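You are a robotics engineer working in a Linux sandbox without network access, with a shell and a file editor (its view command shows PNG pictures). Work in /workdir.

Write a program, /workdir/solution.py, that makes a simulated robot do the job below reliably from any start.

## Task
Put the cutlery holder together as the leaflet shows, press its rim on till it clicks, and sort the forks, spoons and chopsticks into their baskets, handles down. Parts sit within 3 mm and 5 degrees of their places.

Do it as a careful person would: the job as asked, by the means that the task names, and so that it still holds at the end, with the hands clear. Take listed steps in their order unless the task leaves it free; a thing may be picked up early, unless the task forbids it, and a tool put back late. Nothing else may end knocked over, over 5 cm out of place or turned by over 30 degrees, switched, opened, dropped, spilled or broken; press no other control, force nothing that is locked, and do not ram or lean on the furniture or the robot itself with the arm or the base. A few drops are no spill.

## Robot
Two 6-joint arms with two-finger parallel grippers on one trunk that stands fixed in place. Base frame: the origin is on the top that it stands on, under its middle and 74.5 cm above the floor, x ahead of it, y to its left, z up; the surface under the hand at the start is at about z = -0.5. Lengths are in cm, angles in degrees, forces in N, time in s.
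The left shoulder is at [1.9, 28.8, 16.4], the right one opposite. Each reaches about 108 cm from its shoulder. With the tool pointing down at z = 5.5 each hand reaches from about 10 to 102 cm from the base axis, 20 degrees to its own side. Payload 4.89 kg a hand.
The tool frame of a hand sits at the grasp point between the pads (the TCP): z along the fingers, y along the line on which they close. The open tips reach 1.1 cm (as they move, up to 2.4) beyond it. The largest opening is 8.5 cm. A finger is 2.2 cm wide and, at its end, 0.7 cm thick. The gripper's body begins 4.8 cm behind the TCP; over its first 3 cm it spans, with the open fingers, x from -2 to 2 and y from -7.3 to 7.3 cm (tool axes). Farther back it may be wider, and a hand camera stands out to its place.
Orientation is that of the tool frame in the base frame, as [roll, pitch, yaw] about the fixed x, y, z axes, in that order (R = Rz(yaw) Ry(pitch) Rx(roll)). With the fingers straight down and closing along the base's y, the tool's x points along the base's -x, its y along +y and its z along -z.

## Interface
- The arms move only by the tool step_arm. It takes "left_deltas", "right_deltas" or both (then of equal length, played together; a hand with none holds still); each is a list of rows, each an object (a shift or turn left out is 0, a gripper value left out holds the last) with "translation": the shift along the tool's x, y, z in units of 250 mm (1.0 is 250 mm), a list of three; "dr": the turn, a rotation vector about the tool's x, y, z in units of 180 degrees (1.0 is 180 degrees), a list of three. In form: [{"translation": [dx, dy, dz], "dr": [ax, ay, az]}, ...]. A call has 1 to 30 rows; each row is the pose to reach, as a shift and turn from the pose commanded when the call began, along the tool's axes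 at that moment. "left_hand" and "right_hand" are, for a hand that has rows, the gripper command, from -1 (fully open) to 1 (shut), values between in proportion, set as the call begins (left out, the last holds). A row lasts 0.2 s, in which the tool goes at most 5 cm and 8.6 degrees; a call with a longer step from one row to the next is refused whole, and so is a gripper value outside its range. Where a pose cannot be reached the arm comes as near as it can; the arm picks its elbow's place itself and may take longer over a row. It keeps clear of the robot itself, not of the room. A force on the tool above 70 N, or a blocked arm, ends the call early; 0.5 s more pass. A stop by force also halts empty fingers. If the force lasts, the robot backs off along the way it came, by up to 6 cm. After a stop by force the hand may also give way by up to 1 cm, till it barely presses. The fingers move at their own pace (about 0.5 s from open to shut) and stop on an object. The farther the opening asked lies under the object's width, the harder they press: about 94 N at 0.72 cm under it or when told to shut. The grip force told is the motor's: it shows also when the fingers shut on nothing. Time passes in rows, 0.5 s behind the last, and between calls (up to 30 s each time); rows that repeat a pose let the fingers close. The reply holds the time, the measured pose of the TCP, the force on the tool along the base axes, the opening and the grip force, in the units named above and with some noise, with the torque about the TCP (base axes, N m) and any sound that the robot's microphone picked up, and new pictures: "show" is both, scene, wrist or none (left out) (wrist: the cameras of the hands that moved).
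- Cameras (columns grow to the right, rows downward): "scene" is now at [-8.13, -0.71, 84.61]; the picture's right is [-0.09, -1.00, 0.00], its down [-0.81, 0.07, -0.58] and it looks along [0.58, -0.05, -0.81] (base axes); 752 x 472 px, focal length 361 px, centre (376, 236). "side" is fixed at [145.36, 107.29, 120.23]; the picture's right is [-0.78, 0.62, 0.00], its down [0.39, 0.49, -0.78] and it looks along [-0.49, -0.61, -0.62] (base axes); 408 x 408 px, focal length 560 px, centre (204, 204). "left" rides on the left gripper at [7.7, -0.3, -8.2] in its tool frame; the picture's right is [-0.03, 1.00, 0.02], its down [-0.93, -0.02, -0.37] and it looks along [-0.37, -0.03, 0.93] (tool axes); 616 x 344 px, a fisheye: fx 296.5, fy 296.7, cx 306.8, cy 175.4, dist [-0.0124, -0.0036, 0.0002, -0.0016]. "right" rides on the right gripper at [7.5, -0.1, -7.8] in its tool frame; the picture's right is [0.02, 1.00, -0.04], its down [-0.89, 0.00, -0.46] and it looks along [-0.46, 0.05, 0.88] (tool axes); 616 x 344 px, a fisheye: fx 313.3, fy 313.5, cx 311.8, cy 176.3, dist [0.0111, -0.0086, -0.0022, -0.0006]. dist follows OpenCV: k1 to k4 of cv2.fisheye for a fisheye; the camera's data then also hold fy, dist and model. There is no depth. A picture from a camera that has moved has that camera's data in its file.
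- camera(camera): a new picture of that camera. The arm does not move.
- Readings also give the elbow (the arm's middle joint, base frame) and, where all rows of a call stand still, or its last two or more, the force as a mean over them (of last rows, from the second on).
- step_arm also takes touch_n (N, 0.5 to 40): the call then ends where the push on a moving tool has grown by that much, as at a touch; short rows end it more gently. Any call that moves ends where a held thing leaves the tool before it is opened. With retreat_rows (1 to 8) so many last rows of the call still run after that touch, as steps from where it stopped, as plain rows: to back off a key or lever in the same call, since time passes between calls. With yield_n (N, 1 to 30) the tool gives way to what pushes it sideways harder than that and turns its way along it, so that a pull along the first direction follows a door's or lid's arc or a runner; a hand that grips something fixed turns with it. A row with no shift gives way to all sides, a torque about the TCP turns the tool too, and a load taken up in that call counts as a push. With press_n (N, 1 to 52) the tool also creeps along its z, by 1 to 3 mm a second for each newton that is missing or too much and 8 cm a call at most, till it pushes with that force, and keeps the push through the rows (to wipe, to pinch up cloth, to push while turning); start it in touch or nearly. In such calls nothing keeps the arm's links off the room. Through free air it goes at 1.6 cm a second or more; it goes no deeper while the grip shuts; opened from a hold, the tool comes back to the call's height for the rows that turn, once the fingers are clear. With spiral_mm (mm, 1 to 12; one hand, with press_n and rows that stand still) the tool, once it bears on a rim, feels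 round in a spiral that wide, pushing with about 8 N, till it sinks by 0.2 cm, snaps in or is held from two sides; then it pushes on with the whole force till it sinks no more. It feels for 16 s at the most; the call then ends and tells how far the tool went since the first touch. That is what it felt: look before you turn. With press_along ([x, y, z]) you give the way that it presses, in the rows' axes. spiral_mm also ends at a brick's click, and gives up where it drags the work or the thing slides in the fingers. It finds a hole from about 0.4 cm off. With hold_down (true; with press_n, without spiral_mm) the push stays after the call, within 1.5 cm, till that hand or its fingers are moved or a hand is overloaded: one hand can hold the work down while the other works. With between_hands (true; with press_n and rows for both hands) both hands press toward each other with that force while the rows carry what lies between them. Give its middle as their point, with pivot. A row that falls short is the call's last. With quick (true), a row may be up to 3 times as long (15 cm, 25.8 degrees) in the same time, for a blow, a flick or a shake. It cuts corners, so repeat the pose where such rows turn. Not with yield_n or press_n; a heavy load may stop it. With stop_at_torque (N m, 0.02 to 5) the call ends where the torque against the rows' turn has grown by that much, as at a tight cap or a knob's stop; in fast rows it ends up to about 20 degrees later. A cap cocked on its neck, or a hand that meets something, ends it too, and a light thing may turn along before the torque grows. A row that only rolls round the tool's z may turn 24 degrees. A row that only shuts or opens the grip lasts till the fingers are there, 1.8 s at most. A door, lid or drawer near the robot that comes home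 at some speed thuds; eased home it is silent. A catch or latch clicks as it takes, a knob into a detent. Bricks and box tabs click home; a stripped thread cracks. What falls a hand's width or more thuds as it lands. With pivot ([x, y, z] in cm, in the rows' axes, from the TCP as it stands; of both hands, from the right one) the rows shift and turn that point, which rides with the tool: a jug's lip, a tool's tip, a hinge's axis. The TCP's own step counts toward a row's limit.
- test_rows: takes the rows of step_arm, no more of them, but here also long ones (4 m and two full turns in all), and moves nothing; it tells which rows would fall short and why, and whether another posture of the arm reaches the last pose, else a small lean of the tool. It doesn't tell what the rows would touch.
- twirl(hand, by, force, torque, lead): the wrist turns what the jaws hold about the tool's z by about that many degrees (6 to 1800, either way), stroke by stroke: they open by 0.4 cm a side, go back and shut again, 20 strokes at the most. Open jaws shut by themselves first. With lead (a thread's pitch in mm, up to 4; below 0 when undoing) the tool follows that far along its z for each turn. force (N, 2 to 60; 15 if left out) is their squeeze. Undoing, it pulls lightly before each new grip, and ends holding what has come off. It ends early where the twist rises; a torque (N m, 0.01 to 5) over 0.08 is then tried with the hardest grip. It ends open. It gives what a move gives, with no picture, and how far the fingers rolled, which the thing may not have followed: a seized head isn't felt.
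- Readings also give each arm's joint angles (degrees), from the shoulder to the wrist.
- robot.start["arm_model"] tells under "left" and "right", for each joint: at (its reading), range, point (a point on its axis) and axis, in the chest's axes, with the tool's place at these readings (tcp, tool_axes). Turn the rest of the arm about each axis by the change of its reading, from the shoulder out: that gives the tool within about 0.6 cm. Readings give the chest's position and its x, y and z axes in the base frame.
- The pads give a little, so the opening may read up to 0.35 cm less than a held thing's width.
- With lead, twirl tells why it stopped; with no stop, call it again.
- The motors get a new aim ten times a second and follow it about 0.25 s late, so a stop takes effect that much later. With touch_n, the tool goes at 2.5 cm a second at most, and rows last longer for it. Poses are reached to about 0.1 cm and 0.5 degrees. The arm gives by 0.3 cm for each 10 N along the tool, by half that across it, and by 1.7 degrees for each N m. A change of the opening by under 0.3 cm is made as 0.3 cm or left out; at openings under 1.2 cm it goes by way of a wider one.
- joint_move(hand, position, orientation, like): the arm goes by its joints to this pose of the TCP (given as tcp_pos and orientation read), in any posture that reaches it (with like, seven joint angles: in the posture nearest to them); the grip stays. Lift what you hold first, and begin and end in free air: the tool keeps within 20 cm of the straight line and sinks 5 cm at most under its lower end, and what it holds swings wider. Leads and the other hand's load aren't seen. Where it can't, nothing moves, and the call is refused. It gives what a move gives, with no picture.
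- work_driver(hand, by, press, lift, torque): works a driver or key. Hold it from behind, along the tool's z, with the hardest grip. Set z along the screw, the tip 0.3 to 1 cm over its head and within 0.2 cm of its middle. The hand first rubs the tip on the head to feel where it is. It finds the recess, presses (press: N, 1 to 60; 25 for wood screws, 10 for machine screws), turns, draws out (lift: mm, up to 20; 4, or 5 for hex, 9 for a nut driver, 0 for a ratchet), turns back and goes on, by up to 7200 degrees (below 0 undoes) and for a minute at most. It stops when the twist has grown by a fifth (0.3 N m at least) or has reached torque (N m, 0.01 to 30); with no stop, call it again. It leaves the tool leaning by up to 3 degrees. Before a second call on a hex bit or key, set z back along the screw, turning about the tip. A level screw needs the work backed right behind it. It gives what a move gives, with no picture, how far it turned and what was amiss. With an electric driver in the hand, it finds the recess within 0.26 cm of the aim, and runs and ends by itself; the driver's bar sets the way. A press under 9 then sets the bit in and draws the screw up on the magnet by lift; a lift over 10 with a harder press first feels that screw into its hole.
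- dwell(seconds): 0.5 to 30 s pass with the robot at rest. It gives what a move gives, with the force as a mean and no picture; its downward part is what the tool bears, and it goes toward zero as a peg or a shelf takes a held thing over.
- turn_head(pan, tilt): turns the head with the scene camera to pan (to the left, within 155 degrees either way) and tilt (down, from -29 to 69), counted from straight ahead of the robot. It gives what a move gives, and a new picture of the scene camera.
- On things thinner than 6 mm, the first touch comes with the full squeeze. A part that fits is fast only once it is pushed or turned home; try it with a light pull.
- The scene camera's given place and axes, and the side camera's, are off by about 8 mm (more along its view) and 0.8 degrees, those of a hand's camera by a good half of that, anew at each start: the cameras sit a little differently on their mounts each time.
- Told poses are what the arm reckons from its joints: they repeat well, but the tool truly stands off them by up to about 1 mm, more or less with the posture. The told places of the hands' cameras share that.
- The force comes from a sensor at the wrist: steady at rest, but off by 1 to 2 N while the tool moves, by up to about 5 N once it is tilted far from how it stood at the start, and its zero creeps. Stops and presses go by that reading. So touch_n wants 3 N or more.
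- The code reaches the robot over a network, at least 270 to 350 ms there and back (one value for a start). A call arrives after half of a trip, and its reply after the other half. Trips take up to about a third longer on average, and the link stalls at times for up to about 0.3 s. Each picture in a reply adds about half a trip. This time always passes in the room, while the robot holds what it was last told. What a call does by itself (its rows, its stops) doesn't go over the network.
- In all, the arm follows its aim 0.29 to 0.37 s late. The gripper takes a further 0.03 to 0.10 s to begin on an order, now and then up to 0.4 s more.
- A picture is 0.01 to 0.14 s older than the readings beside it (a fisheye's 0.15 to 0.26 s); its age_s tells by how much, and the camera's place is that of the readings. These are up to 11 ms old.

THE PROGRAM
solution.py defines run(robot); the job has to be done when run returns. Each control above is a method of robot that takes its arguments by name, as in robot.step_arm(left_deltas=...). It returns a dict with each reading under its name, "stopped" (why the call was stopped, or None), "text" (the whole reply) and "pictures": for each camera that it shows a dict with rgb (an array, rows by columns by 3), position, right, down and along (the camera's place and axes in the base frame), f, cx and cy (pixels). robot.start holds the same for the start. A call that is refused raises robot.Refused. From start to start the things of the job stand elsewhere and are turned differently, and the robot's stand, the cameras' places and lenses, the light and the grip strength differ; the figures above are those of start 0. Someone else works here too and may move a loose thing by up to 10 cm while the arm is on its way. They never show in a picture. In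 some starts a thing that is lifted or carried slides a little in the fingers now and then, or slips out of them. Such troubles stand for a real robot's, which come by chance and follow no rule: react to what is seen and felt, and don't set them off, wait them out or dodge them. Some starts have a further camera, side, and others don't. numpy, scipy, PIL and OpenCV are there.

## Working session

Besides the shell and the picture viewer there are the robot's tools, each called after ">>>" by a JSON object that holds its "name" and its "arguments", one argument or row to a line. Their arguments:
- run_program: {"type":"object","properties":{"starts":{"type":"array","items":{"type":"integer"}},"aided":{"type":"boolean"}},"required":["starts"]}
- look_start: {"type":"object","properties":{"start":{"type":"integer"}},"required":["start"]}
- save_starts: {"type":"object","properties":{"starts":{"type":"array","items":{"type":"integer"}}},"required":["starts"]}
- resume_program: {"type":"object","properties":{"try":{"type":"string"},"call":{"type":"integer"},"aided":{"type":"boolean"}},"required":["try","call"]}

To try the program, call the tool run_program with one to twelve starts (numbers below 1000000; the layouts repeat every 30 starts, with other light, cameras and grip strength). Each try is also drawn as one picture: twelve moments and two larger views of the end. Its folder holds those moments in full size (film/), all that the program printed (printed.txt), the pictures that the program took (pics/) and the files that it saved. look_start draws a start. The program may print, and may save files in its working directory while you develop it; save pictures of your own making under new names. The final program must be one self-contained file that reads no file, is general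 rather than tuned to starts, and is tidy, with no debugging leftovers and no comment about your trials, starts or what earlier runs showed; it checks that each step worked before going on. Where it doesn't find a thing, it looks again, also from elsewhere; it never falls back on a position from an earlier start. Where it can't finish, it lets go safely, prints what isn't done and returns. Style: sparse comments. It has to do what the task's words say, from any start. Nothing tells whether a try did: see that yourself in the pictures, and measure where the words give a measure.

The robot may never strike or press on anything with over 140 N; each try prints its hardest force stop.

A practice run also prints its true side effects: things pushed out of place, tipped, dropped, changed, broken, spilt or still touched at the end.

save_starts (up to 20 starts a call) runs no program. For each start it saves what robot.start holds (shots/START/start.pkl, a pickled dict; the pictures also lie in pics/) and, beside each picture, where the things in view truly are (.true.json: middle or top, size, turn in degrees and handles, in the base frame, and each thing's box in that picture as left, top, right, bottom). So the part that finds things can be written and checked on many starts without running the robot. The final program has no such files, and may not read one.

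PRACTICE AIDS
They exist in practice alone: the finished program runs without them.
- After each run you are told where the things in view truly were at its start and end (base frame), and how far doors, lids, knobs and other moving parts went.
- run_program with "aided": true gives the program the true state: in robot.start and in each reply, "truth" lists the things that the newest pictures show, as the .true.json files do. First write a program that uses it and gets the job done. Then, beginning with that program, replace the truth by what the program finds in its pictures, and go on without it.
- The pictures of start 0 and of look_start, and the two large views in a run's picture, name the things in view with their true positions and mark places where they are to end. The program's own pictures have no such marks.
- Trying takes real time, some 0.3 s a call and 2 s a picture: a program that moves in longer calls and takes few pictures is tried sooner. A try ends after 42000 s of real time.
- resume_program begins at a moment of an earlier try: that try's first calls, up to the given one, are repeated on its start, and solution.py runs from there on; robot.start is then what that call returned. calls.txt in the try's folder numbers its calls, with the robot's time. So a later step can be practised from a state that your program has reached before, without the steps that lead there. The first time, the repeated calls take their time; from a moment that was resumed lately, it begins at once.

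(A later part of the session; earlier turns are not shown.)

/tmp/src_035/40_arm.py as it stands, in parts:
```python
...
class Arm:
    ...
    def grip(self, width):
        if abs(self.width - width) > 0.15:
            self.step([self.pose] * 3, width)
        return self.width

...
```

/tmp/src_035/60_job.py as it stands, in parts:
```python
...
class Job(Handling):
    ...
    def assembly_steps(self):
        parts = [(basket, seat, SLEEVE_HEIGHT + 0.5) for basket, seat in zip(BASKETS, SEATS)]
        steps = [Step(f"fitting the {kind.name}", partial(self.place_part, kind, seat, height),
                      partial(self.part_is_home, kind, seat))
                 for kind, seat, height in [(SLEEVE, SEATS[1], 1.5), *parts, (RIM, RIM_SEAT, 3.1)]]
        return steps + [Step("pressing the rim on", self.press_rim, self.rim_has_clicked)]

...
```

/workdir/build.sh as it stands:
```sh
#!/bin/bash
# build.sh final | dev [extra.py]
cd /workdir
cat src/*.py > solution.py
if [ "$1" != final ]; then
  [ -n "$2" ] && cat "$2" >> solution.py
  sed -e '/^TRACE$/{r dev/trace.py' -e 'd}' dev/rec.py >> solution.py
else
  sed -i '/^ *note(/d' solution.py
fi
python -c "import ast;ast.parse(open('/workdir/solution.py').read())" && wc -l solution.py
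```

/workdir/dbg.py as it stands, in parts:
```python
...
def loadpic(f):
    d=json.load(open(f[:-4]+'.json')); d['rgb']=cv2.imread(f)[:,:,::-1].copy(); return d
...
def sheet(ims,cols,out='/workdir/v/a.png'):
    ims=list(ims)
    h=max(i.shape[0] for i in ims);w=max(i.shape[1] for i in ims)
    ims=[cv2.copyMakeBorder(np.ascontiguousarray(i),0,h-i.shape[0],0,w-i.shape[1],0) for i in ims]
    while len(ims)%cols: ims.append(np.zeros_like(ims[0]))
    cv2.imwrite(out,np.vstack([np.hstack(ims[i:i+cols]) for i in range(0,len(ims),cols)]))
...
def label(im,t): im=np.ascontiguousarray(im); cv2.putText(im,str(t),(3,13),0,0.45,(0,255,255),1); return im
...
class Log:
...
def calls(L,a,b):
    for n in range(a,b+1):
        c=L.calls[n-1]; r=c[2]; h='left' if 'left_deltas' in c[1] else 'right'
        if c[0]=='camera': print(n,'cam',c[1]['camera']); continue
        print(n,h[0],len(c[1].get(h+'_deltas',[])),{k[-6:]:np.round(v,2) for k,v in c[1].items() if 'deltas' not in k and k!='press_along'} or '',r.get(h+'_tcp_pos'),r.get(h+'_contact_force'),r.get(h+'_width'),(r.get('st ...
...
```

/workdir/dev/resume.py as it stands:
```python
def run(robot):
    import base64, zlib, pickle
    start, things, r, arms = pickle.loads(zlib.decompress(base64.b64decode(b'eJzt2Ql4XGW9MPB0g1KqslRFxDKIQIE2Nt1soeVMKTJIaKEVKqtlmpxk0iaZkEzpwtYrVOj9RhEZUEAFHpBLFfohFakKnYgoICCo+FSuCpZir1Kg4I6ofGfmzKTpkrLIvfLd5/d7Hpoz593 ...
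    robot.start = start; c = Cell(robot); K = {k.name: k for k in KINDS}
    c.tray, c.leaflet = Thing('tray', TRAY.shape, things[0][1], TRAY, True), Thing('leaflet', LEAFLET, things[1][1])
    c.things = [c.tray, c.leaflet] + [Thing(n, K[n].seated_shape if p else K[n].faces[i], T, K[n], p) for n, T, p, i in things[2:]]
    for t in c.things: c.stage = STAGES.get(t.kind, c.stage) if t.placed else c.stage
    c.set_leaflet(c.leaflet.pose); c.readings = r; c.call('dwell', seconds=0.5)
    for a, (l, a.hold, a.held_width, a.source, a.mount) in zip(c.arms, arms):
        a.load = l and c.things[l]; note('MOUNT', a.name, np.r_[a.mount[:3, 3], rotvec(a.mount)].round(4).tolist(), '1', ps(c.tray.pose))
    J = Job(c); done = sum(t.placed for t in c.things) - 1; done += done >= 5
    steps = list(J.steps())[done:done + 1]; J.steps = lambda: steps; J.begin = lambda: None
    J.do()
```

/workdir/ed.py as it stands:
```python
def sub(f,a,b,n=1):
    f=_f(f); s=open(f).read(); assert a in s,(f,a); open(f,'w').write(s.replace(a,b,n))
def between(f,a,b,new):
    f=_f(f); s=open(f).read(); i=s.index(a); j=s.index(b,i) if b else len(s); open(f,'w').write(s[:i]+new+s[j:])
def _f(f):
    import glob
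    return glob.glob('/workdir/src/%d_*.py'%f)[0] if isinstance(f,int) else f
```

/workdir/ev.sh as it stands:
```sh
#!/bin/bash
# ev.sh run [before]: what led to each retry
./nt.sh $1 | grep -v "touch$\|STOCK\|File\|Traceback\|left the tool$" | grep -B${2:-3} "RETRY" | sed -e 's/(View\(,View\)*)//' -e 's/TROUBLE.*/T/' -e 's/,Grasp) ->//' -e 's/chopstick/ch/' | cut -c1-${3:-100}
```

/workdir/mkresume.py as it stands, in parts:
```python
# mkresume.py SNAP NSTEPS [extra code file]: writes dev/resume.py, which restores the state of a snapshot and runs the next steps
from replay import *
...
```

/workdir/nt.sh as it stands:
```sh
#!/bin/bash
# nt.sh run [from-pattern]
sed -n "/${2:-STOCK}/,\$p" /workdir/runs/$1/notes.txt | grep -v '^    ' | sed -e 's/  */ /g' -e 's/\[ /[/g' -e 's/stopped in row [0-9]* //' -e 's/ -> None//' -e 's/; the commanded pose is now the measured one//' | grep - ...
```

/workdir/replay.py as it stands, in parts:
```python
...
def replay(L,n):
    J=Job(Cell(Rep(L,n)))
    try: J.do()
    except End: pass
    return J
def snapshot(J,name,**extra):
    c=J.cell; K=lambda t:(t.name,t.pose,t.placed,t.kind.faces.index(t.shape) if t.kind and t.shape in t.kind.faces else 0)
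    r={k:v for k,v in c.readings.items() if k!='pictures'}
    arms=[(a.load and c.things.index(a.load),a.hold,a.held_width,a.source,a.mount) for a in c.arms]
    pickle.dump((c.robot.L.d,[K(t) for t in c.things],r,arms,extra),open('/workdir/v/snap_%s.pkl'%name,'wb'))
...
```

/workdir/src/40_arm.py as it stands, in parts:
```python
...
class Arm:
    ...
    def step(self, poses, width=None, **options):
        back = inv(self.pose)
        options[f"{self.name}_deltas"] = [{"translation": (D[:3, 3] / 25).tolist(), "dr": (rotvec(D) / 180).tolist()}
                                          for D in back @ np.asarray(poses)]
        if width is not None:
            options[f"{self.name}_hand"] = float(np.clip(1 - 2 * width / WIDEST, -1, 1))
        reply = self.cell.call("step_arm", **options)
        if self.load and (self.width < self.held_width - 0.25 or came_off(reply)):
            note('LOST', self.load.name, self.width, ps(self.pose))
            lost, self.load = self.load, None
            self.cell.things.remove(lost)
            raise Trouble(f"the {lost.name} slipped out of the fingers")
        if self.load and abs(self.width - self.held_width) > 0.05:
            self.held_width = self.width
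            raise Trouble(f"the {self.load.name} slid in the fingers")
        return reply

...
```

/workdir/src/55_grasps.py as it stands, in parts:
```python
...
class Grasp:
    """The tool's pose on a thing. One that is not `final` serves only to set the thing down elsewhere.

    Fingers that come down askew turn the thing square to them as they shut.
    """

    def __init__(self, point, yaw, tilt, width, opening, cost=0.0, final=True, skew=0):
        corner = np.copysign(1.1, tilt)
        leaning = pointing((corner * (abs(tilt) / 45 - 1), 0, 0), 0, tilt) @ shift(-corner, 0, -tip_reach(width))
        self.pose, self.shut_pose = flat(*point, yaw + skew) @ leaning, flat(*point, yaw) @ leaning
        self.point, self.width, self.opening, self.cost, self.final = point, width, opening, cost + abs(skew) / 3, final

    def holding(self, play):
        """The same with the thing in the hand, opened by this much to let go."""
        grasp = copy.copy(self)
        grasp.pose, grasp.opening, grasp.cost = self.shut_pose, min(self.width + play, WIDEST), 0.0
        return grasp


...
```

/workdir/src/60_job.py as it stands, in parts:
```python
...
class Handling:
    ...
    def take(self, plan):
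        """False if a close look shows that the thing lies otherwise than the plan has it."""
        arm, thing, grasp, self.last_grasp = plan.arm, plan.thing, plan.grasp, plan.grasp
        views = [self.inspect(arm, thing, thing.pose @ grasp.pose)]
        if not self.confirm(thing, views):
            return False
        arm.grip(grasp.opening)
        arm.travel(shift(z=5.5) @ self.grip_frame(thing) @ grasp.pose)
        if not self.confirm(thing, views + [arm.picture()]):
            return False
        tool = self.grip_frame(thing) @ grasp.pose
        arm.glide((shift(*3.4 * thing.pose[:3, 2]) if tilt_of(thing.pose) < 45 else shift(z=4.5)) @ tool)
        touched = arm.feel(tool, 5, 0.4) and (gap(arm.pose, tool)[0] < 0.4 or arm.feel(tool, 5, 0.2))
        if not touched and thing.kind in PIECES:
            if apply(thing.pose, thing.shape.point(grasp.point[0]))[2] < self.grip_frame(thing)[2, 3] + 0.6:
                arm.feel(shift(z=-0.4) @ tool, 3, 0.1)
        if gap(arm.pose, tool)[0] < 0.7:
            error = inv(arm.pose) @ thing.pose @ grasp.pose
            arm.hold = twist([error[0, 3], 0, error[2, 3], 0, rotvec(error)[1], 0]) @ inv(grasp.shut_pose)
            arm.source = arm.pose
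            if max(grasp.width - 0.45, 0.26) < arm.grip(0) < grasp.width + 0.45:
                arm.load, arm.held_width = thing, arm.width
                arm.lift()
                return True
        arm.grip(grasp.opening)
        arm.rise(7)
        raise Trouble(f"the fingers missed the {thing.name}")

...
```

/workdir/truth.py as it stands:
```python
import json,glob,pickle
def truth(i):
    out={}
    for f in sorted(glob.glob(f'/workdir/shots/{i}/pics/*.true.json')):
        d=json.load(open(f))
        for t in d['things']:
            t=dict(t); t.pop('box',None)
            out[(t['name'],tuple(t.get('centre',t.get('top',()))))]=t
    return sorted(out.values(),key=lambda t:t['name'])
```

```bash
cd /workdir && cat > /tmp/a.py <<'E'
from replay import *
L=Log('036_start240')
J=replay(L,141); snapshot(J,'b240'); print([(t.name,t.placed) for t in J.cell.things])
E
time ./py /tmp/a.py && cat > /tmp/a.py <<'E'
from ed import *
sub(55,'''    Fingers that come down askew turn the thing square to them as they shut.
''','''    Fingers that come down askew turn a thin thing square to them as they shut; a thick one may stay askew.
''')
sub(55,'''        self.point, self.width, self.opening, self.cost, self.final = point, width, opening, cost + abs(skew) / 3, final

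''','''        self.point, self.width, self.opening, self.skew = point, width, opening, skew
        self.cost, self.final = cost + abs(skew) / 3, final

    def holds_at(self, width):
        return max(self.width - 0.45, 0.26) < width < self.width * (1 + abs(self.skew) / 120) + 0.45

''')
sub(60,'''if max(grasp.width - 0.45, 0.26) < arm.grip(0) < grasp.width + 0.45:''','''if grasp.holds_at(arm.grip(0)):''')
sub(40,'''self.width < self.held_width - 0.25 or''','''self.width < 0.8 * self.held_width - 0.1 or''')
s=open('mkresume.py').read()
s=s.replace("""; done += done >= 5
    steps = list(J.steps())[done:done + %d]; J.steps = lambda: steps; J.begin = lambda: None""","""
    steps = J.assembly_steps()[done:done + %d]; J.assembly_steps = lambda: steps; J.begin = lambda: None
    J.sorting_steps = lambda *a: []""")
open('mkresume.py','w').write(s)
E
./py /tmp/a.py && ./py mkresume.py b240 1 && ./build.sh dev dev/resume.py && cat src/50_cell.py
```

```text
Trying again: the blue basket slipped out of the fingers.
[('tray', True), ('leaflet', False), ('sleeve', True), ('green basket', True), ('spoon', False), ('fork', False), ('spoon', False), ('spoon', False), ('rim', False), ('spoon', False), ('fork', False), ('fork', False), ('chopstick', False), ('fork', False), ('chopstick', False), ('red basket', False), ('blue basket', False), ('chopstick', False), ('chopstick', False)]
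2092 solution.py


# ---------------------------------------------------------------- the work place

def cone(distance, slant, bearings):
    return [turn(z=bearing)[:3, :3] @ turn(y=slant)[:3, 2] * distance for bearing in bearings]


class Cell:
    """The robot, and what it knows about the things round it."""

    def __init__(self, robot):
        self.robot, self.readings = robot, dict(robot.start)
        self.random = np.random.default_rng(0)
        self.arms = [Arm(self, "left"), Arm(self, "right")]
        self.things, self.unknown, self.sounds = [], [], ""
        self.tray, self.leaflet, self.stage = None, None, TRAY

    def call(self, control, **arguments):
        try:
            reply = getattr(self.robot, control)(**arguments)
        except self.robot.Refused as refusal:
            raise Trouble(f"{control} was refused: {refusal}")
        self.readings.update(reply)
        self.sounds += str(reply.get("heard", ""))
        return reply

    @property
    def level(self):
        return self.tray.pose[2, 3]

    def obstacles(self, ignore=()):
        post, behind = Box((-12, -3.5, 0), (-4, 3.5, 95)), Box((-150, -150, -50), (-32, 150, 150))
        wall = Box((-150, -150, -50), (150, -70, 150), self.tray.pose)
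        top = Box((-150, -150, -50), (150, 150, -MAT if "mat" in ignore else 0), self.tray.pose)
        away = [*ignore, *(arm.load for arm in self.arms)]
        boxes = [box.at(thing.pose) for thing in self.things if thing not in away for box in thing.shape.boxes]
        return [post, behind, wall, top, *self.unknown, *boxes]

    def all_but(self, thing):
        return Boxes([box.at(other.pose) for other in self.things if other is not thing for box in other.shape.boxes])

    def set_leaflet(self, pose, way=()):
        """The arms keep clear of the leaflet, and of the way that it is to go."""
        self.leaflet.pose = pose
        for arm in self.arms:
            arm.size_up(self.obstacles() + [box.at(stop) for stop in way for box in LEAFLET.boxes])

    def forget(self, kind, pose):
        self.things = [thing for thing in self.things if thing.kind is not kind or gap(thing.pose, pose)[0] > 2.5]

    def settle(self, kind, pose):
        """Notes that a thing of this kind is in its place on the holder."""
        self.forget(kind, pose)
        self.things.append(Thing(kind.name, kind.seated_shape, pose, kind, placed=True))
        self.stage = STAGES.get(kind, self.stage)

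    @property
    def screens(self):
        return [] if self.stage is TRAY else [Box((-3.3, -11.7, 0), (3.3, 11.7, SLEEVE_HEIGHT), self.tray.pose)]

    def fit_holder(self, views, stage, seek=False):
        pieces = [(thing.shape, thing.pose) for thing in self.things if thing.placed and thing.kind in PIECES]
        pieces += [(arm.load.shape, arm.pose @ arm.hold) for arm in self.arms if arm.load]
        views = [view.behind([box.at(pose) for shape, pose in pieces for box in shape.boxes]) for view in views]
        fits = [stage.refit(stage.shape, views, self.tray.pose)]
        if seek and fits[0][1] < 0.6:
            guesses = stage.stencil.guesses(views, self.tray.place, (12, 12), 6)
            fits += [stage.refit(stage.shape, views, guess) for guess, _ in guesses]
        return best_fit(fits, 0.1)

    def track_holder(self, views, stage=None, least=0.0):
        """Follows the holder as it looks at this stage, or else seeks it as it is known. False if it does not show."""
        pose, score = self.fit_holder(views, stage or self.stage, seek=stage is None)
        moved = displacement(TRAY.shape, self.tray.pose, pose)
        note('holder', ps(inv(self.tray.pose) @ pose), '%.2f' % score)
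        if score < (0.48 if moved < 0.4 else (stage or self.stage).convincing):
            return False
        if moved > least:
            motion = pose @ inv(self.tray.pose)
            for thing in self.things:
                if thing.placed:
                    thing.pose = motion @ thing.pose
        return True

    def get_bearings(self):
        """Finds the tray and the leaflet, and sets the hand cameras right."""
        for arm in self.arms:
            arm.unfold()
        self.overview()
        self.unknown = [Box((-16, -65, 0), (30, 65, 11.5), self.tray.pose),
                        Box((-2, -SHEET_HALF - 3, 0), (2, SHEET_HALF + 3, SHEET_HEIGHT), self.leaflet.pose @ SHEET)]
        first = max(self.arms, key=lambda arm: arm.linkage.inward * self.leaflet.pose[1, 3])
        self.set_leaflet(self.leaflet.pose)
        self.calibrate(first, touch=True)
        pose = self.measure_leaflet(first)
        self.unknown.pop()
        self.set_leaflet(pose)
        views = self.survey(first)
        self.calibrate(first.other, touch=False)
        self.take_stock(views + self.survey(first.other))
        self.unknown.pop()
        if any(len(self.loose(kind)) < kind.count for kind in KINDS):
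            self.look_again(-130)

    def survey(self, arm, turn_by=0):
        side, views = -arm.linkage.inward, []
        arm.grip(WIDEST)
        for x, y, height in ((4, 6, 42), (9, 31, 34), (-7, 36, 40)):
            offsets = cone(height, 20, [turn_by * side]) if turn_by else []
            offsets += cone(height, 10, [180]) + cone(height, 25, [-90 * side, 180])
            offsets += cone(height + 5, 40, [-90 * side, -135 * side])
            views.append(arm.look(apply(self.tray.pose, (x, side * y, 0)), offsets))
        return [view for view in views if view]

    def look_again(self, turn_by):
        self.unknown.append(Box((-16, -65, 0), (30, 65, 11.5), self.tray.pose))
        try:
            views = [view for arm in self.arms for view in self.survey(arm, turn_by)]
        finally:
            self.unknown.pop()
        self.track_holder(nearest_views(views, TRAY.shape, shift(z=10) @ self.tray.pose, 2), least=0.5)
        self.take_stock(views, least=0.46)

    def wanted(self, kind):
        return kind.count - sum(thing.kind is kind and thing.placed for thing in self.things)

    def loose(self, *kinds):
        return [thing for thing in self.things if thing.kind in kinds and not thing.placed]

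    def take_stock(self, views, least=1.0):
        """Lists the loose things anew. Where a kind is lacking, known things stay, and then doubtful finds count."""
        known = self.loose(*KINDS)
        self.things = [thing for thing in self.things if thing not in known]
        found = [find for kind in KINDS if self.wanted(kind) for find in kind.find(views, self.tray.place, (32, 62))]
        found = [(thing, score) for thing, score in found if (Boxes(self.screens).distances(thing.middle) > 0).all()]
        found.sort(key=lambda find: -find[1])
        sure = [thing for thing, score in found if score > thing.kind.convincing]
        for thing in sure + known + [thing for thing, score in found if score > least]:
            rivals = self.loose(thing.kind, LOOKALIKES.get(thing.kind, thing.kind))
            taken = any((abs(apply(inv(rival.pose), thing.place)[:2]) < (12, 0.6)).all() for rival in rivals)
            if not taken and len(self.loose(thing.kind)) < self.wanted(thing.kind):
                self.things.append(thing)

    def overview(self):
        for arm in self.arms if self.tray else ():
            arm.park()
        view = View(self.call("camera", camera="scene")["pictures"]["scene"])
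        for pan in (0, 15, -15, None):
            guess, score = best_fit(TRAY.stencil.guesses([view], np.array([50, 0, 0.3]), (22, 32), 1))
            if score > 0.25:
                tray = refine(TRAY.shape, [view], guess, reaches=(4, 3, 2))[0]
                guesses = [tray @ shift(-16.5, y, -MAT) for y in range(-15, 16, 3)]
                leaflet, score = best_fit(refine(LEAFLET_FROM_ABOVE, [view], guess, (5, 5, 1, 0, 0, 10), (10, 6, 4, 3))
                                          for guess in guesses)
                if score > 0.2:
                    leaflet[2, 3] = tray[2, 3] - MAT
                    self.tray = Thing("tray", TRAY.shape, tray, TRAY, placed=True)
                    self.leaflet = Thing("leaflet", LEAFLET, leaflet)
                    self.things = [self.tray, self.leaflet]
                    return
            if pan is not None:
                view = View(self.call("turn_head", pan=pan, tilt=58)["pictures"]["scene"])
        raise Trouble("the tray and the leaflet were not found")

    def calibrate(self, arm, touch):
        """Finds how the camera sits on the hand, from pictures of the tray taken all round."""
        side, yaw = -arm.linkage.inward, yaw_of(self.tray.pose)
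        views = []
        for x, y, z, swing, tilt in ((-4, 0, 25, 0, 0), (-2, 5, 22, 70, 0), (-1, -3, 16, 110, -20), (-3, 0, 16, 155, 0),
                                     (2, 3, 17, 150, 30), (0, 6, 16, 90, 30), (-1, 0, 15, 20, 25), (-2, 0, 15, 0, 0)):
            pose = pointing(apply(self.tray.pose, (x, side * y, z)), yaw - side * swing, tilt)
            if arm.reach(pose):
                views.append(arm.picture())
        if len(views) < 4:
            raise Trouble(f"the {arm.name} camera cannot get round the tray")
        if touch:
            guesses = TRAY.stencil.guesses(views[:1], self.tray.place, (6, 6), 1)
            self.tray.pose = best_fit(guesses + [(self.tray.pose, 0.1)])[0]
            self.fit_mount(arm, views, 0.5)
            self.tray.pose[2, 3] = self.touch_tray(arm) - TRAY_FLOOR
        if self.fit_mount(arm, views, 0.0) < 0.5:
            raise Trouble(f"the {arm.name} camera's pictures of the tray do not agree")

    def fit_mount(self, arm, views, height_slack):
        start, x = self.tray.pose, np.zeros(10)
        slack = np.array([0.5, 0.5, 1.0, 0.6, 0.6, 0.6, 2, 2, height_slack, 5])

        def arrange(x):
            arm.mount, self.tray.pose = twist((x * slack)[:6]), start @ flat(*(x * slack)[6:])
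            for view in views:
                view.pose = view.told @ arm.mount

        def residuals(x):
            arrange(x)
            errors = [misses(view, self.tray.pose, edges) * weights(edges) for view, edges in zip(views, found)]
            return np.concatenate(errors + [0.3 * x])

        for reach in (16, 12, 8, 4, 3, 2):
            arrange(x)
            found = [TRAY.shape.match(view, self.tray.pose, reach) for view in views]
            x = least_squares(residuals, x, loss="cauchy", f_scale=0.3 * reach).x
        arrange(x)
        return agreement(TRAY.shape, views, self.tray.pose)

    def touch_tray(self, arm):
        """The height of the tray's floor, by touch."""
        floor = pointing(apply(self.tray.pose, (0, 0, TRAY_FLOOR + tip_reach(0))), yaw_of(self.tray.pose))
        arm.travel(shift(z=13) @ floor)
        arm.grip(0)
        height = None
        if not arm.feel(shift(z=1.2) @ floor, 6) and arm.feel(shift(z=-1.2) @ floor, 4, 0.15):
            height = arm.pose[2, 3] - tip_reach(0)
        arm.glide(shift(z=13) @ floor, 3)
        arm.grip(WIDEST)
        if height is None:
            raise Trouble("the tray's floor is not where it was seen")
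        return height

    def measure_leaflet(self, arm):
        views, side = [], -arm.linkage.inward
        for bearings in ((0, 15, 30), (40, 25, -20), (-15, 55)):
            middle = apply(self.leaflet.pose @ SHEET, (0, 0, 14))
            view = arm.look(middle, cone(42, 42, side * np.array(bearings)), (-120, -90, -60, 60, 90, 120, 150, -150))
            views += [view] if view else []
            if len(views) > 1:
                start = flat(*self.leaflet.pose[:2, 3], self.level - MAT, yaw_of(self.leaflet.pose))
                pose, score = best_fit(refine(LEAFLET, views, start @ shift(x, y), reaches=(16, 10, 5, 3))
                                       for x in (-2, 0, 2) for y in (-6, -3, 0, 3, 6))
                if score > 0.3:
                    return pose
        raise Trouble("the leaflet's place is not clear")
real	0m55.931s
user	0m54.324s
sys	0m1.028s
```

>>> {"name": "resume_program", "arguments": {
  "try": "036_start240",
  "call": 141
}}

```text
start 240: the program ran to its end; ended at 611 s after 110 calls; force stops 0; side effects: none; picture: runs/038_start240/film.png
truly, at the start (base frame, cm): steel sleeve middle [66.1, -1.9, 4.5], turned -92.0 degrees; green chopstick basket middle [36.3, 36.1, 5.5], turned 89.0 degrees; red chopstick middle [52.1, -33.2, 1.4], turned -88.0 degrees; red chopstick middle [48.1, -32.8, 1.4], turned -77.0 degrees; red chopstick middle [46.2, 30.0, 1.4], turned 88.0 degrees; red chopstick middle [42.7, 29.2, 1.4], turned -90.0 degrees; blue spoon basket middle [41.0, -26.0, 5.5], turned 106.0 degrees; cream spoon middle [62.8, -34.8, 0.9], turned -11.0 degrees; cream spoon middle [66.6, -22.2, 0.9], turned 20.0 degrees; cream spoon middle [57.9, 19.3, 0.9], turned -175.0 degrees;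 cream spoon middle [60.0, 29.7, 0.9], turned 4.0 degrees; red fork basket middle [37.6, -44.9, 5.3], turned 113.0 degrees; cream fork middle [65.9, -41.5, 0.9], turned -1.0 degrees; cream fork middle [62.6, -29.8, 0.9], turned 0.0 degrees; cream fork middle [60.5, 23.1, 0.9], turned 175.0 degrees; cream fork middle [56.6, 39.4, 0.9], turned 136.0 degrees
truly, at the end (base frame, cm): steel sleeve middle [50.2, -1.5, 5.1], turned -85.0 degrees; green chopstick basket middle [50.9, -9.3, 6.1], turned 95.0 degrees; red chopstick middle [53.0, -33.2, 1.1], turned -102.0 degrees; red chopstick middle [49.0, -33.1, 1.4], turned -88.0 degrees; red chopstick middle [46.2, 30.0, 1.4], turned 88.0 degrees; red chopstick middle [42.7, 29.2, 1.4], turned -90.0 degrees; blue spoon basket middle [50.1, -1.7, 6.1], turned -85.0 degrees; cream spoon middle [62.8, -34.8, 0.9], turned -11.0 degrees; cream spoon middle [66.6, -22.2, 0.9], turned 20.0 degrees; cream spoon middle [57.9, 19.3, 0.9], turned -175.0 degrees; cream spoon middle [60.0, 29.7, 0.9], turned 4.0 degrees; red fork basket middle [37.6, -44.9, 5.3], turned 113.0 degrees; cream fork middle [65.9, -41.5, 0.9], turned -1.0 degrees; cream fork middle [62.6, -29.8, 0.9], turned 0.0 degrees; cream fork middle [60.5, 23.1, 0.9], turned 175.0 degrees; cream fork middle [56.6, 39.4, 0.9], turned 136.0 degrees
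Trying again: the blue basket slipped out of the fingers.
Trying again: the blue basket slid in the fingers.
The holder is assembled and the cutlery is sorted.
real 382 s, cpu 56 s
```

```bash
cd /workdir && ./ev.sh 038_start240 80 200
```

```text
#31 PLAN blue basket right tilt 54 open 8.5 cost 11.4
#33 confirm (blue basket[44.81 -20.34 3.74][-2.4 89.6 -8.3],) -> True
#35 confirm (blue basket[44.82 -20.44 3.82][-2.9 89.4 -8.8],) -> True
#39 shut right 7.92
#40 take (right,blue basket[44.82 -20.44 3.82][-2.9 89.4 -8.8]
#44 set_down (right,([62.84 -8.89 7.82][-99.6 91.2 50.8])) T
#44 RETRY the blue basket slid in the fingers
```

```bash
cd /workdir && cut -c1-220 runs/038_start240/notes.txt; cat > /tmp/a.py <<'E'
from dbg import *
L=Log('038_start240')
calls(L,5,14)
calls(L,36,56)
E
./py /tmp/a.py | cut -c1-200
```

```text
#1 MOUNT left [-0.4754, 0.2583, 0.1878, -0.2312, -0.4248, 0.2608] 1 [50.17 -1.57  0.33][0.  0.  5.1]
#1 MOUNT right [-0.3828, 0.1941, 0.1584, 0.0564, 0.4915, 0.1037] 1 [50.17 -1.57  0.33][0.  0.  5.1]
#1 PLAN blue basket right tilt 72 open 8.5 cost 30.0
#3  confirm (blue basket[ 44.76 -21.53   3.86][-10.7  89.   -2.1],(View)) -> True
#5  confirm (blue basket[ 44.76 -21.63   3.93][-11.7  89.4  -2.7],(View,View)) -> True
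#9 shut right 7.96
#10 take (right,blue basket[ 44.76 -21.63   3.93][-11.7  89.4  -2.7],Grasp) ->
#11 TEXT stopped in row 4 (right hand): the held thing left the tool; the commanded pose is now the measured one
#11 LOST blue basket 0.0 [ 50.29 -20.64  16.32][ -0.7 164.1   1.9]
#11 set_down (right,([62.7  -7.51  4.15][106.3 131.1 -27.4])) TROUBLE the blue basket slipped out of the fingers
#11 RETRY the blue basket slipped out of the fingers
#17 holder [-0.03 -0.02  0.  ][ 0.  0. -0.] 0.59
#17 sits blue basket 0.27
#31 holder [0.05 0.06 0.  ][0.  0.  0.1] 0.83
#31 STOCK sp(58,19,-0.0) sp(67,-22,-0.1) fo(63,-30,-0.2) ri(40,-2,0.0) sp(60,30,-0.1) fo(66,-42,-0.2) sp(63,-35,-0.2) fo(57,39,0.1) fo(61,23,-0.0) ch(46,30,0.3) re(39,-45,-0.4) bl(45,-20,3.4) ch(43,29,0.3) ch(49,-35,1.7)
#31 PLAN blue basket right tilt 54 open 8.5 cost 11.4
#33  confirm (blue basket[ 44.81 -20.34   3.74][-2.4 89.6 -8.3],(View)) -> True
#35  confirm (blue basket[ 44.82 -20.44   3.82][-2.9 89.4 -8.8],(View,View)) -> True
#39 shut right 7.92
#40 take (right,blue basket[ 44.82 -20.44   3.82][-2.9 89.4 -8.8],Grasp) ->
#44 TEXT stopped in row 19 (right hand): touch
#44 set_down (right,([62.84 -8.89  7.82][-99.6  91.2  50.8])) TROUBLE the blue basket slid in the fingers
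#44 RETRY the blue basket slid in the fingers
#49 TEXT stopped in row 17 (right hand): touch
#51  set_down (right,([ 52.29 -20.97   4.27][  -4.2 -144.9   -4.5],[61.74 -0.57  7.82][ -5.6 125.6   2.9],[61.8  -0.74  7.82][-38.2 121.   19.6],[61.95 -0.86  7.82][-69.9 109.5  35.8],[62.13 -0.89  7.82][-99.4  91.   51.
#56 holder [0.04 0.02 0.  ][0.  0.  0.1] 0.61
#56 sits blue basket 0.30
#70 holder [0.01 0.03 0.  ][0.  0.  0.1] 0.79
#70 STOCK sp(58,19,-0.0) sp(60,30,0.0) sp(63,-35,-0.1) fo(66,-42,-0.2) fo(63,-30,-0.1) sp(67,-22,-0.0) fo(57,39,-0.0) ri(40,-2,0.0) ch(46,30,0.2) ch(43,29,0.2) re(39,-45,-0.2) fo(61,23,0.0) bl(45,-20,3.5) ch(53,-33,-0.1)
#70 PLAN blue basket right tilt 54 open 8.5 cost 8.9
#72  confirm (blue basket[ 44.7  -20.06   3.79][ -0.4  90.2 -10.5],(View)) -> True
#74  confirm (blue basket[ 44.71 -20.07   3.81][ -0.4  89.7 -10.5],(View,View)) -> True
#78 shut right 7.24
#79 take (right,blue basket[ 44.71 -20.07   3.81][ -0.4  89.7 -10.5],Grasp) ->
#83 TEXT stopped in row 19 (right hand): touch
#85  set_down (right,([62.89 -8.85  7.82][-99.7  91.2  50.8])) -> None
#85 PLAN blue basket right tilt 0 open 3.0 cost 1.8
#87  confirm (blue basket[62.92 -8.5   0.18][ 0.  -0.1 94.8],(View)) -> True
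#90  confirm (blue basket[62.91 -8.56  0.24][-0.1  0.  95. ],(View,View)) -> True
#94 shut right 0.4
#95 take (right,blue basket[62.91 -8.56  0.24][-0.1  0.  95. ],Grasp) ->
#97 load blue basket [-0.02  0.01 -0.48][ 0.3 -0.1 -0. ] 0.93 1 0
#102 TEXT stopped in row 14 (right hand): touch
#102 seat [-0.03 -0.08 -0.17][  0.2   0.4 179.9] [0.4 1.3 1.6]
#109 holder [-0.01 -0.01  0.  ][0. 0. 0.] 0.76
#109 sits blue basket 0.77
5 cam right
6 r 3  [49.13, -21.15, 8.72] [-2.0, 0.1, 0.8] 8.53  
7 r 0 {'econds': np.float64(0.5)} [49.13, -21.14, 8.73] [-1.9, 0.1, 0.7] 8.53  
8 r 14 {'ouch_n': np.int64(5)} [49.1, -21.24, 4.19] [-2.4, -0.6, 1.4] 8.53  
9 r 3 {'t_hand': np.float64(1.0)} [49.1, -21.23, 4.23] [-2.2, -0.2, 3.7] 7.96  
10 r 4  [49.09, -21.23, 8.22] [-1.2, 0.2, -0.2] 7.96  
11 r 18  [50.29, -20.64, 16.32] [-1.9, -0.7, 1.4] 0.0 row 4  
12 r 3  [50.33, -20.63, 17.39] [-1.8, 0.5, -0.4] 0.0  
13 r 3 {'t_hand': np.float64(-1.0)} [50.32, -20.63, 17.36] [-1.8, 0.3, -0.1] 8.53  
14 r 11  [48.57, -2.73, 21.95] [0.2, 0.7, 0.6] 8.53  
36 r 3  [52.28, -21.0, 8.77] [3.0, 0.9, 0.3] 8.53  
37 r 0 {'econds': np.float64(0.5)} [52.29, -20.99, 8.79] [3.0, 0.8, 0.3] 8.53  
38 r 14 {'ouch_n': np.int64(5)} [52.29, -20.97, 4.27] [3.1, 1.1, 0.8] 8.53  
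39 r 3 {'t_hand': np.float64(1.0)} [52.31, -20.96, 4.33] [3.4, 1.7, 0.5] 7.92  
40 r 4  [52.3, -20.97, 8.27] [3.7, 0.9, -1.6] 7.92  
41 r 14  [58.38, -13.4, 23.1] [1.7, 1.9, -0.4] 7.92  
42 r 13  [62.81, -8.91, 11.82] [2.0, 2.2, 0.3] 7.92  
43 r 0 {'econds': np.float64(0.5)} [62.81, -8.91, 11.84] [2.1, 2.6, 0.4] 7.92  
44 r 19 {'ouch_n': np.int64(4)} [62.92, -8.9, 8.06] [1.0, 2.3, 1.1] 7.63 row 19 
45 r 3  [62.92, -8.89, 8.06] [1.0, 2.4, 0.6] 7.63  
46 r 13  [58.44, -13.36, 19.52] [2.9, 1.2, -0.6] 7.63  
47 r 13  [52.27, -20.91, 8.2] [3.4, 1.5, -0.2] 7.6  
48 r 0 {'econds': np.float64(0.5)} [52.26, -20.94, 8.21] [3.5, 1.4, -0.3] 7.6  
49 r 18 {'ouch_n': np.int64(4)} [52.35, -20.92, 4.77] [3.6, 0.5, 0.4] 7.6 row 17 
50 r 3 {'t_hand': np.float64(-1.0)} [52.24, -21.0, 4.78] [3.5, 0.7, 0.0] 8.53  
51 r 5  [52.22, -21.0, 10.78] [3.4, 0.8, -0.8] 8.53  
52 r 4  [52.26, -20.99, 17.3] [3.6, 0.7, -0.9] 8.53  
53 r 8  [49.83, -1.39, 22.12] [0.5, 0.0, -0.1] 8.53  
54 cam right
55 r 19  [52.09, -1.42, 21.99] [0.0, 0.1, 0.4] 8.53  
56 cam right
```

```bash
cd /workdir && cat runs/*/notes.txt runs/035*/printed.txt | grep -E "RETRY|Trying again" | sed -e 's/^#[0-9]* //' -e 's/Trying again: /RETRY /' -e 's/\.$//' | sort | uniq -c | sort -rn | head -50; grep -c . runs/035_start236/calls.txt; cat runs/035_start236/printed.txt
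```

```text
     35 RETRY the chopstick slipped out of the fingers
     25 RETRY there is no room to work
     21 RETRY the fork slipped out of the fingers
     21 RETRY the chopstick does not go into its slot
     20 RETRY the spoon slipped out of the fingers
     19 RETRY the spoon slid in the fingers
     19 RETRY the fingers missed the spoon
     14 RETRY the sleeve slipped out of the fingers
     13 RETRY the sleeve is not where it was
     13 RETRY the right arm has no free way
     13 RETRY the blue basket slipped out of the fingers
     12 RETRY no red basket was found
     11 RETRY it did not end in its place
     10 RETRY the red basket slipped out of the fingers
     10 RETRY the fingers missed the fork
     10 RETRY no sleeve was found
      9 RETRY the holder is not where it was
      9 RETRY the fork is not where it was
      7 RETRY the spoon is not where it was
      7 RETRY the fingers missed the blue basket
      6 RETRY the rim slipped out of the fingers
      6 RETRY the green basket slipped out of the fingers
      6 RETRY the green basket is not where it was
      5 RETRY the chopstick is not where it was
      5 RETRY no rim was found
      4 RETRY the spoon is out of reach
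      4 RETRY the right arm met something
      3 RETRY the fingers missed the chopstick
      3 RETRY no fork was found
      3 RETRY <run_path>.Trouble: the left camera cannot get round the tray
      2 RETRY the spoon does not go into its slot
      2 RETRY the rim is not where it was
      2 RETRY the red basket is not where it was
      2 RETRY the holder was not found
      2 RETRY the fingers missed the rim
      2 RETRY the chopstick slid in the fingers
      2 RETRY the blue basket is not where it was
      2 RETRY no spoon was found
      2 RETRY no chopstick was found
      1 RETRY the sleeve is not in the hand as it was
      1 RETRY the sleeve does not go into its place
      1 RETRY the rim was not felt where it was seen
      1 RETRY the rim is not in the hand as it was
      1 RETRY the right hand met something
      1 RETRY the red basket does not go into its place
      1 RETRY the fork slid in the fingers
      1 RETRY the fork does not go into its slot
      1 RETRY the fingers missed the red basket
      1 RETRY the fingers missed the green basket
      1 RETRY the chopstick is not in the hand as it was
1073
Trying again: the chopstick does not go into its slot.
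Trying again: the chopstick does not go into its slot.
Trying again: the chopstick does not go into its slot.
Trying again: the chopstick does not go into its slot.
Trying again: the chopstick does not go into its slot.
Trying again: the chopstick does not go into its slot.
The holder is assembled and the cutlery is sorted.
```

```bash
cd /workdir && cat > /tmp/a.py <<'E'
from ed import *
sub(40,'''if self.load and abs(self.width - self.held_width) > 0.05:''','''if self.load and self.load.kind in PIECES and abs(self.width - self.held_width) > 0.05:''')
E
./py /tmp/a.py; grep -c "does not go into its slot" runs/0[23]*/printed.txt runs/0[23]*/notes.txt | grep -v ":0"; ls runs/035_start236/pics | wc -l; awk '$4=="camera"{n++; printf "%s:%d(%ds) ",$1,n,$2}' runs/035_start236/calls.txt; ls runs/035_start236/pics | sed -n 150,160p; cat runs/035_start236/pics/080*.json
```

```text
runs/023_start168/printed.txt:1
runs/024_start174/printed.txt:1
runs/035_start236/printed.txt:6
runs/023_start168/notes.txt:1
runs/024_start174/notes.txt:1
458
1:1(0s) 4:2(7s) 6:3(11s) 8:4(14s) 10:5(17s) 12:6(20s) 14:7(24s) 16:8(28s) 18:9(30s) 29:10(58s) 31:11(61s) 33:12(65s) 35:13(68s) 37:14(72s) 40:15(80s) 42:16(84s) 44:17(87s) 46:18(91s) 48:19(94s) 50:20(97s) 52:21(101s) 54:22(105s) 56:23(108s) 58:24(111s) 60:25(114s) 62:26(146s) 64:27(150s) 71:28(164s) 80:29(181s) 82:30(185s) 85:31(190s) 88:32(196s) 95:33(210s) 105:34(231s) 107:35(235s) 110:36(243s) 113:37(249s) 120:38(263s) 130:39(285s) 132:40(289s) 135:41(298s) 138:42(304s) 145:43(319s) 155:44(341s) 157:45(345s) 160:46(356s) 163:47(362s) 170:48(375s) 184:49(404s) 186:50(409s) 204:51(448s) 207:52(453s) 216:53(476s) 218:54(479s) 221:55(488s) 232:56(515s) 235:57(526s) 238:58(532s) 246:59(552s) 248:60(556s) 251:61(563s) 262:62(590s) 265:63(605s) 268:64(610s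) 282:65(646s) 285:66(653s) 297:67(685s) 299:68(688s) 302:69(696s) 313:70(724s) 316:71(734s) 319:72(740s) 327:73(760s) 329:74(763s) 332:75(771s) 341:76(792s) 343:77(795s) 346:78(803s) 366:79(863s) 368:80(867s) 370:81(871s) 372:82(873s) 375:83(881s) 377:84(885s) 379:85(888s) 382:86(906s) 385:87(912s) 393:88(932s) 395:89(936s) 398:90(943s) 407:91(964s) 409:92(967s) 412:93(974s) 432:94(1035s) 434:95(1040s) 436:96(1043s) 438:97(1046s) 441:98(1054s) 443:99(1057s) 445:100(1060s) 448:101(1081s) 451:102(1087s) 459:103(1107s) 461:104(1110s) 464:105(1118s) 473:106(1139s) 475:107(1142s) 478:108(1150s) 498:109(1210s) 500:110(1213s) 502:111(1216s) 504:112(1219s) 508:113(1231s) 510:114(1234s) 512:115(1237s) 515:116(1259s) 518:117(1265s) 526:118(1285s) 528:119(1288s) 531:120(1296s) 540:121(1316s) 542:122(1320s) 545:123(1327s) 565:124(1388s) 567:125(1391s) 569:126(1394s) 571:127(1397s) 574:128(1407s) 576:129(1410s) 578:130(1413s) 581:131(1434s) 584:132(1439s) 592:133(1459s) 594:134(1463s) 597:135(1470s) 606:136(1492s) 608:137(1496s) 611:138(1503s) 631:139(1564s) 633:140(1569s) 635:141(1572s) 637:142(1575s) 640:143(1583s) 642:144(1586s) 644:145(1589s) 647:146(1610s) 650:147(1616s) 658:148(1636s) 660:149(1639s) 663:150(1647s) 672:151(1668s) 674:152(1671s) 677:153(1679s) 697:154(1740s) 699:155(1743s) 701:156(1746s) 703:157(1749s) 706:158(1759s) 708:159(1762s) 710:160(1764s) 713:161(1786s) 716:162(1791s) 724:163(1811s) 726:164(1815s) 729:165(1822s) 738:166(1843s) 740:167(1847s) 743:168(1854s) 755:169(1884s) 758:170(1894s) 761:171(1901s) 769:172(1922s) 771:173(1926s) 774:174(1934s) 786:175(1963s) 789:176(1973s) 792:177(1979s) 801:178(2001s) 803:179(2005s) 806:180(2013s) 818:181(2043s) 821:182(2055s) 824:183(2061s) 837:184(2091s) 840:185(2097s) 848:186(2117s) 850:187(2121s) 853:188(2130s) 865:189(2159s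) 868:190(2171s) 871:191(2177s) 884:192(2209s) 887:193(2215s) 896:194(2241s) 898:195(2246s) 901:196(2254s) 913:197(2284s) 915:198(2288s) 918:199(2295s) 926:200(2314s) 928:201(2318s) 931:202(2326s) 943:203(2355s) 945:204(2360s) 948:205(2367s) 957:206(2389s) 959:207(2393s) 962:208(2401s) 974:209(2430s) 977:210(2442s) 980:211(2449s) 993:212(2484s) 996:213(2491s) 1006:214(2518s) 1008:215(2523s) 1012:216(2533s) 1024:217(2563s) 1027:218(2575s) 1030:219(2581s) 1043:220(2617s) 1046:221(2624s) 1055:222(2646s) 1057:223(2650s) 1060:224(2658s) 1072:225(2689s) 203_right.png
218_right.json
218_right.png
220_right.json
220_right.png
240_right.json
240_right.png
243_right.json
243_right.png
253_left.json
253_left.pngcat: 'runs/035_start236/pics/080*.json': No such file or directory
```

```bash
cd /workdir && ls runs/035_start236/pics/*.png | xargs -n1 basename | sort -n | tr '\n' ' ' | cut -c1-3200; echo; cat runs/035_start236/pics/218_right.json | head -40
```

```text
000_left.png 000_right.png 000_scene.png 000_side.png 001_scene.png 005_left.png 007_left.png 010_left.png 012_left.png 015_left.png 017_left.png 020_left.png 022_left.png 037_left.png 039_left.png 042_left.png 044_left.png 047_left.png 051_right.png 053_right.png 056_right.png 058_right.png 061_right.png 063_right.png 066_right.png 068_right.png 071_right.png 073_right.png 076_right.png 079_right.png 081_right.png 090_right.png 100_right.png 103_right.png 106_right.png 110_right.png 118_right.png 130_right.png 132_right.png 135_right.png 139_right.png 147_right.png 158_right.png 160_right.png 164_left.png 167_left.png 175_left.png 186_left.png 188_left.png 192_right.png 195_right.png 203_right.png 218_right.png 220_right.png 240_right.png 243_right.png 253_left.png 255_left.png 259_right.png 271_right.png 274_left.png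 277_left.png 286_right.png 288_right.png 291_left.png 303_left.png 307_right.png 310_right.png 325_right.png 328_right.png 341_left.png 343_left.png 346_right.png 358_right.png 361_left.png 364_left.png 373_right.png 375_right.png 378_left.png 388_right.png 390_right.png 393_left.png 414_left.png 416_left.png 418_left.png 420_left.png 424_right.png 426_right.png 428_right.png 431_left.png 434_left.png 443_right.png 445_right.png 448_left.png 457_right.png 459_right.png 462_left.png 484_left.png 486_left.png 488_left.png 490_left.png 493_right.png 495_right.png 497_right.png 500_left.png 504_left.png 512_right.png 514_right.png 517_left.png 526_right.png 528_right.png 532_left.png 553_left.png 555_left.png 557_left.png 559_left.png 563_right.png 565_right.png 567_right.png 570_left.png 573_left.png 582_right.png 584_right.png 587_left.png 596_right.png 598_right.png 601_left.png 622_left.png 624_left.png 626_left.png 628_left.png 631_right.png 633_right.png 636_right.png 639_left.png 642_left.png 650_right.png 652_right.png 655_left.png 665_right.png 667_right.png 670_left.png 690_left.png 693_left.png 695_left.png 697_left.png 700_right.png 702_right.png 704_right.png 707_left.png 710_left.png 718_right.png 720_right.png 723_left.png 733_right.png 735_right.png 738_left.png 758_left.png 760_left.png 763_left.png 765_left.png 768_right.png 770_right.png 772_right.png 775_left.png 778_left.png 786_right.png 788_right.png 791_left.png 801_right.png 803_right.png 806_left.png 818_left.png 821_right.png 824_right.png 832_left.png 834_left.png 837_right.png 850_right.png 853_left.png 856_left.png 865_right.png 867_right.png 870_left.png 883_left.png 886_right.png 889_right.png 902_right.png 905_right.png 913_left.png 915_left.png 918_right.png 931_right.png 934_left.png 937_left.png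 950_left.png 953_left.png 962_right.png 964_right.png 967_left.png 980_left.png 982_left.png 985_left.png 993_right.png 995_right.png 998_left.png 1010_left.png 1012_left.png 1015_left.png 1025_right.png 1027_right.png 1030_left.png 1042_left.png 1045_right.png 1048_right.png 1061_left.png 1064_left.png 1075_right.png 1077_right.png 1081_left.png 1093_left.png 1096_right.png 1099_right.png 1112_left.png 1115_left.png 1125_right.png 1127_right.png 1130_left.png 1142_left.png 

{"position": [45.09, -0.2, 31.02], "right": [0.5001, 0.8659, -0.0029], "down": [0.8148, -0.4693, 0.3404], "along": [0.2934, -0.1726, -0.9403], "f": 300.6, "cx": 319.6, "cy": 167.7, "fy": 300.8, "dist": [-0.0123, -0.0107, -0.0014, -0.0012], "model": "fisheye", "age_s": 0.221}
```

```bash
cd /workdir && cat > /tmp/a.py <<'E'
from dbg import *
ims=[]
for n in ('373_right','375_right','378_left','388_right','390_right','393_left','801_right','803_right','806_left'):
    p=loadpic('runs/035_start236/pics/%s.png'%n); print(n,p['position'],p['along'])
    ims.append(label((255*(p['rgb']/255)**.75).astype(np.uint8)[:,:,::-1],n))
sheet(ims,3)
E
./py /tmp/a.py; sed -n 322,366p runs/035_start236/calls.txt | tr '\n' ';'; grep -n -E "load chop|glance| in |PLAN chop|stands chop" runs/036_start236/notes.txt | cut -c1-160 | head -24
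```

```text
373_right [48.62, -27.27, 32.54] [0.5168, 0.742, -0.427]
375_right [61.88, -30.94, 32.6] [-0.0766, 0.9016, -0.4257]
378_left [72.44, -5.47, 25.11] [-0.7461, -0.3346, -0.5755]
388_right [48.49, -27.51, 32.5] [0.5229, 0.7407, -0.4218]
390_right [61.64, -30.96, 32.57] [-0.0809, 0.9014, -0.4254]
393_left [72.47, -5.4, 25.07] [-0.7461, -0.3414, -0.5716]
801_right [48.3, -27.58, 32.54] [0.5204, 0.7409, -0.4246]
803_right [61.42, -31.11, 32.4] [-0.0781, 0.9037, -0.421]
806_left [72.33, -5.98, 25.15] [-0.7535, -0.3226, -0.5728]
322 747.0 s step_arm;323 748.9 s step_arm;324 750.7 s step_arm;325 756.1 s step_arm;326 760.1 s step_arm;327 760.5 s camera;328 763.6 s step_arm;329 763.9 s camera;330 768.7 s step_arm;331 771.2 s step_arm;332 771.5 s camera;333 774.7 s step_arm;334 776.0 s dwell;335 780.4 s step_arm;336 781.7 s dwell;337 783.3 s step_arm;338 785.5 s step_arm;339 787.9 s step_arm;340 792.0 s step_arm;341 792.2 s camera;342 795.4 s step_arm;343 795.8 s camera;344 800.5 s step_arm;345 802.8 s step_arm;346 803.1 s camera;347 806.2 s step_arm;348 807.5 s dwell;349 811.9 s step_arm;350 813.2 s dwell;351 814.9 s step_arm;352 817.5 s step_arm;353 819.9 s step_arm;354 824.3 s step_arm;355 825.6 s dwell;356 830.6 s step_arm;357 835.6 s step_arm;358 840.6 s step_arm;359 845.6 s step_arm;360 850.7 s step_arm;361 852.7 s step_arm;362 854.7 s step_arm;363 856.7 s step_arm;364 858.7 s step_arm;365 863.6 s step_arm;366 863.9 s camera;3:#25 TEXT stopped in row 13 (left hand): touch
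14:#75 TEXT stopped in row 8 (right hand): touch
24:#100 TEXT stopped in row 14 (right hand): touch
34:#125 TEXT stopped in row 14 (right hand): touch
44:#150 TEXT stopped in row 14 (left hand): touch
54:#174 TEXT stopped in row 12 (right hand): touch
56:#176 TEXT stopped in row 4 (right hand): touch
58:#177 TEXT the right tool went since the first touch: [-0.09, -0.02, -0.45] / heard: snap / stopped in row 5 (right hand): it sank and bears again, or is held
59:#179 TEXT stopped in row 4 (right hand): touch
65:#190 TEXT stopped in row 16 (right hand): touch
68:#197 TEXT stopped in row 16 (right hand): touch
71:#201 PLAN chopstick right tilt -55 open 2.6 cost 5.1
76:#219 load chopstick [-0.09  0.08  0.23][ 0.2 -0.5 -0.2] 0.81 2 0
77:#221 glance [0.14 0.01 0.  ][ 0.  0. -0.] 0.78
78:#226 in [-0.03  0.   -0.01] [-0.6 -0.2 -0.4] 0.53
81:#232 stands chopstick [51.61 -3.9   0.6 ][ 0.   0.  -4.4] [-1.45 -9.52]
82:#232 PLAN chopstick left tilt 45 open 2.6 cost 12.3
87:#249 load chopstick [-0.16 -0.08 -0.09][ 0.1 -0.1  0.5] 0.59 2 0
88:#251 glance [0.03 0.02 0.  ][ 0.   0.  -0.1] 0.79
89:#256 in [0.02 0.05 0.05] [ 0.8 -2.7 -0.6] 0.53
92:#262 stands chopstick [51.61 -3.9   0.6 ][ 0.   0.  -4.4] [-1.45 -5.92]
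93:#262 PLAN chopstick right tilt 25 open 2.6 cost 11.5
98:#277 TEXT stopped in row 18 (right hand): touch
100:#279 PLAN chopstick right tilt -55 open 2.6 cost 6.3
```

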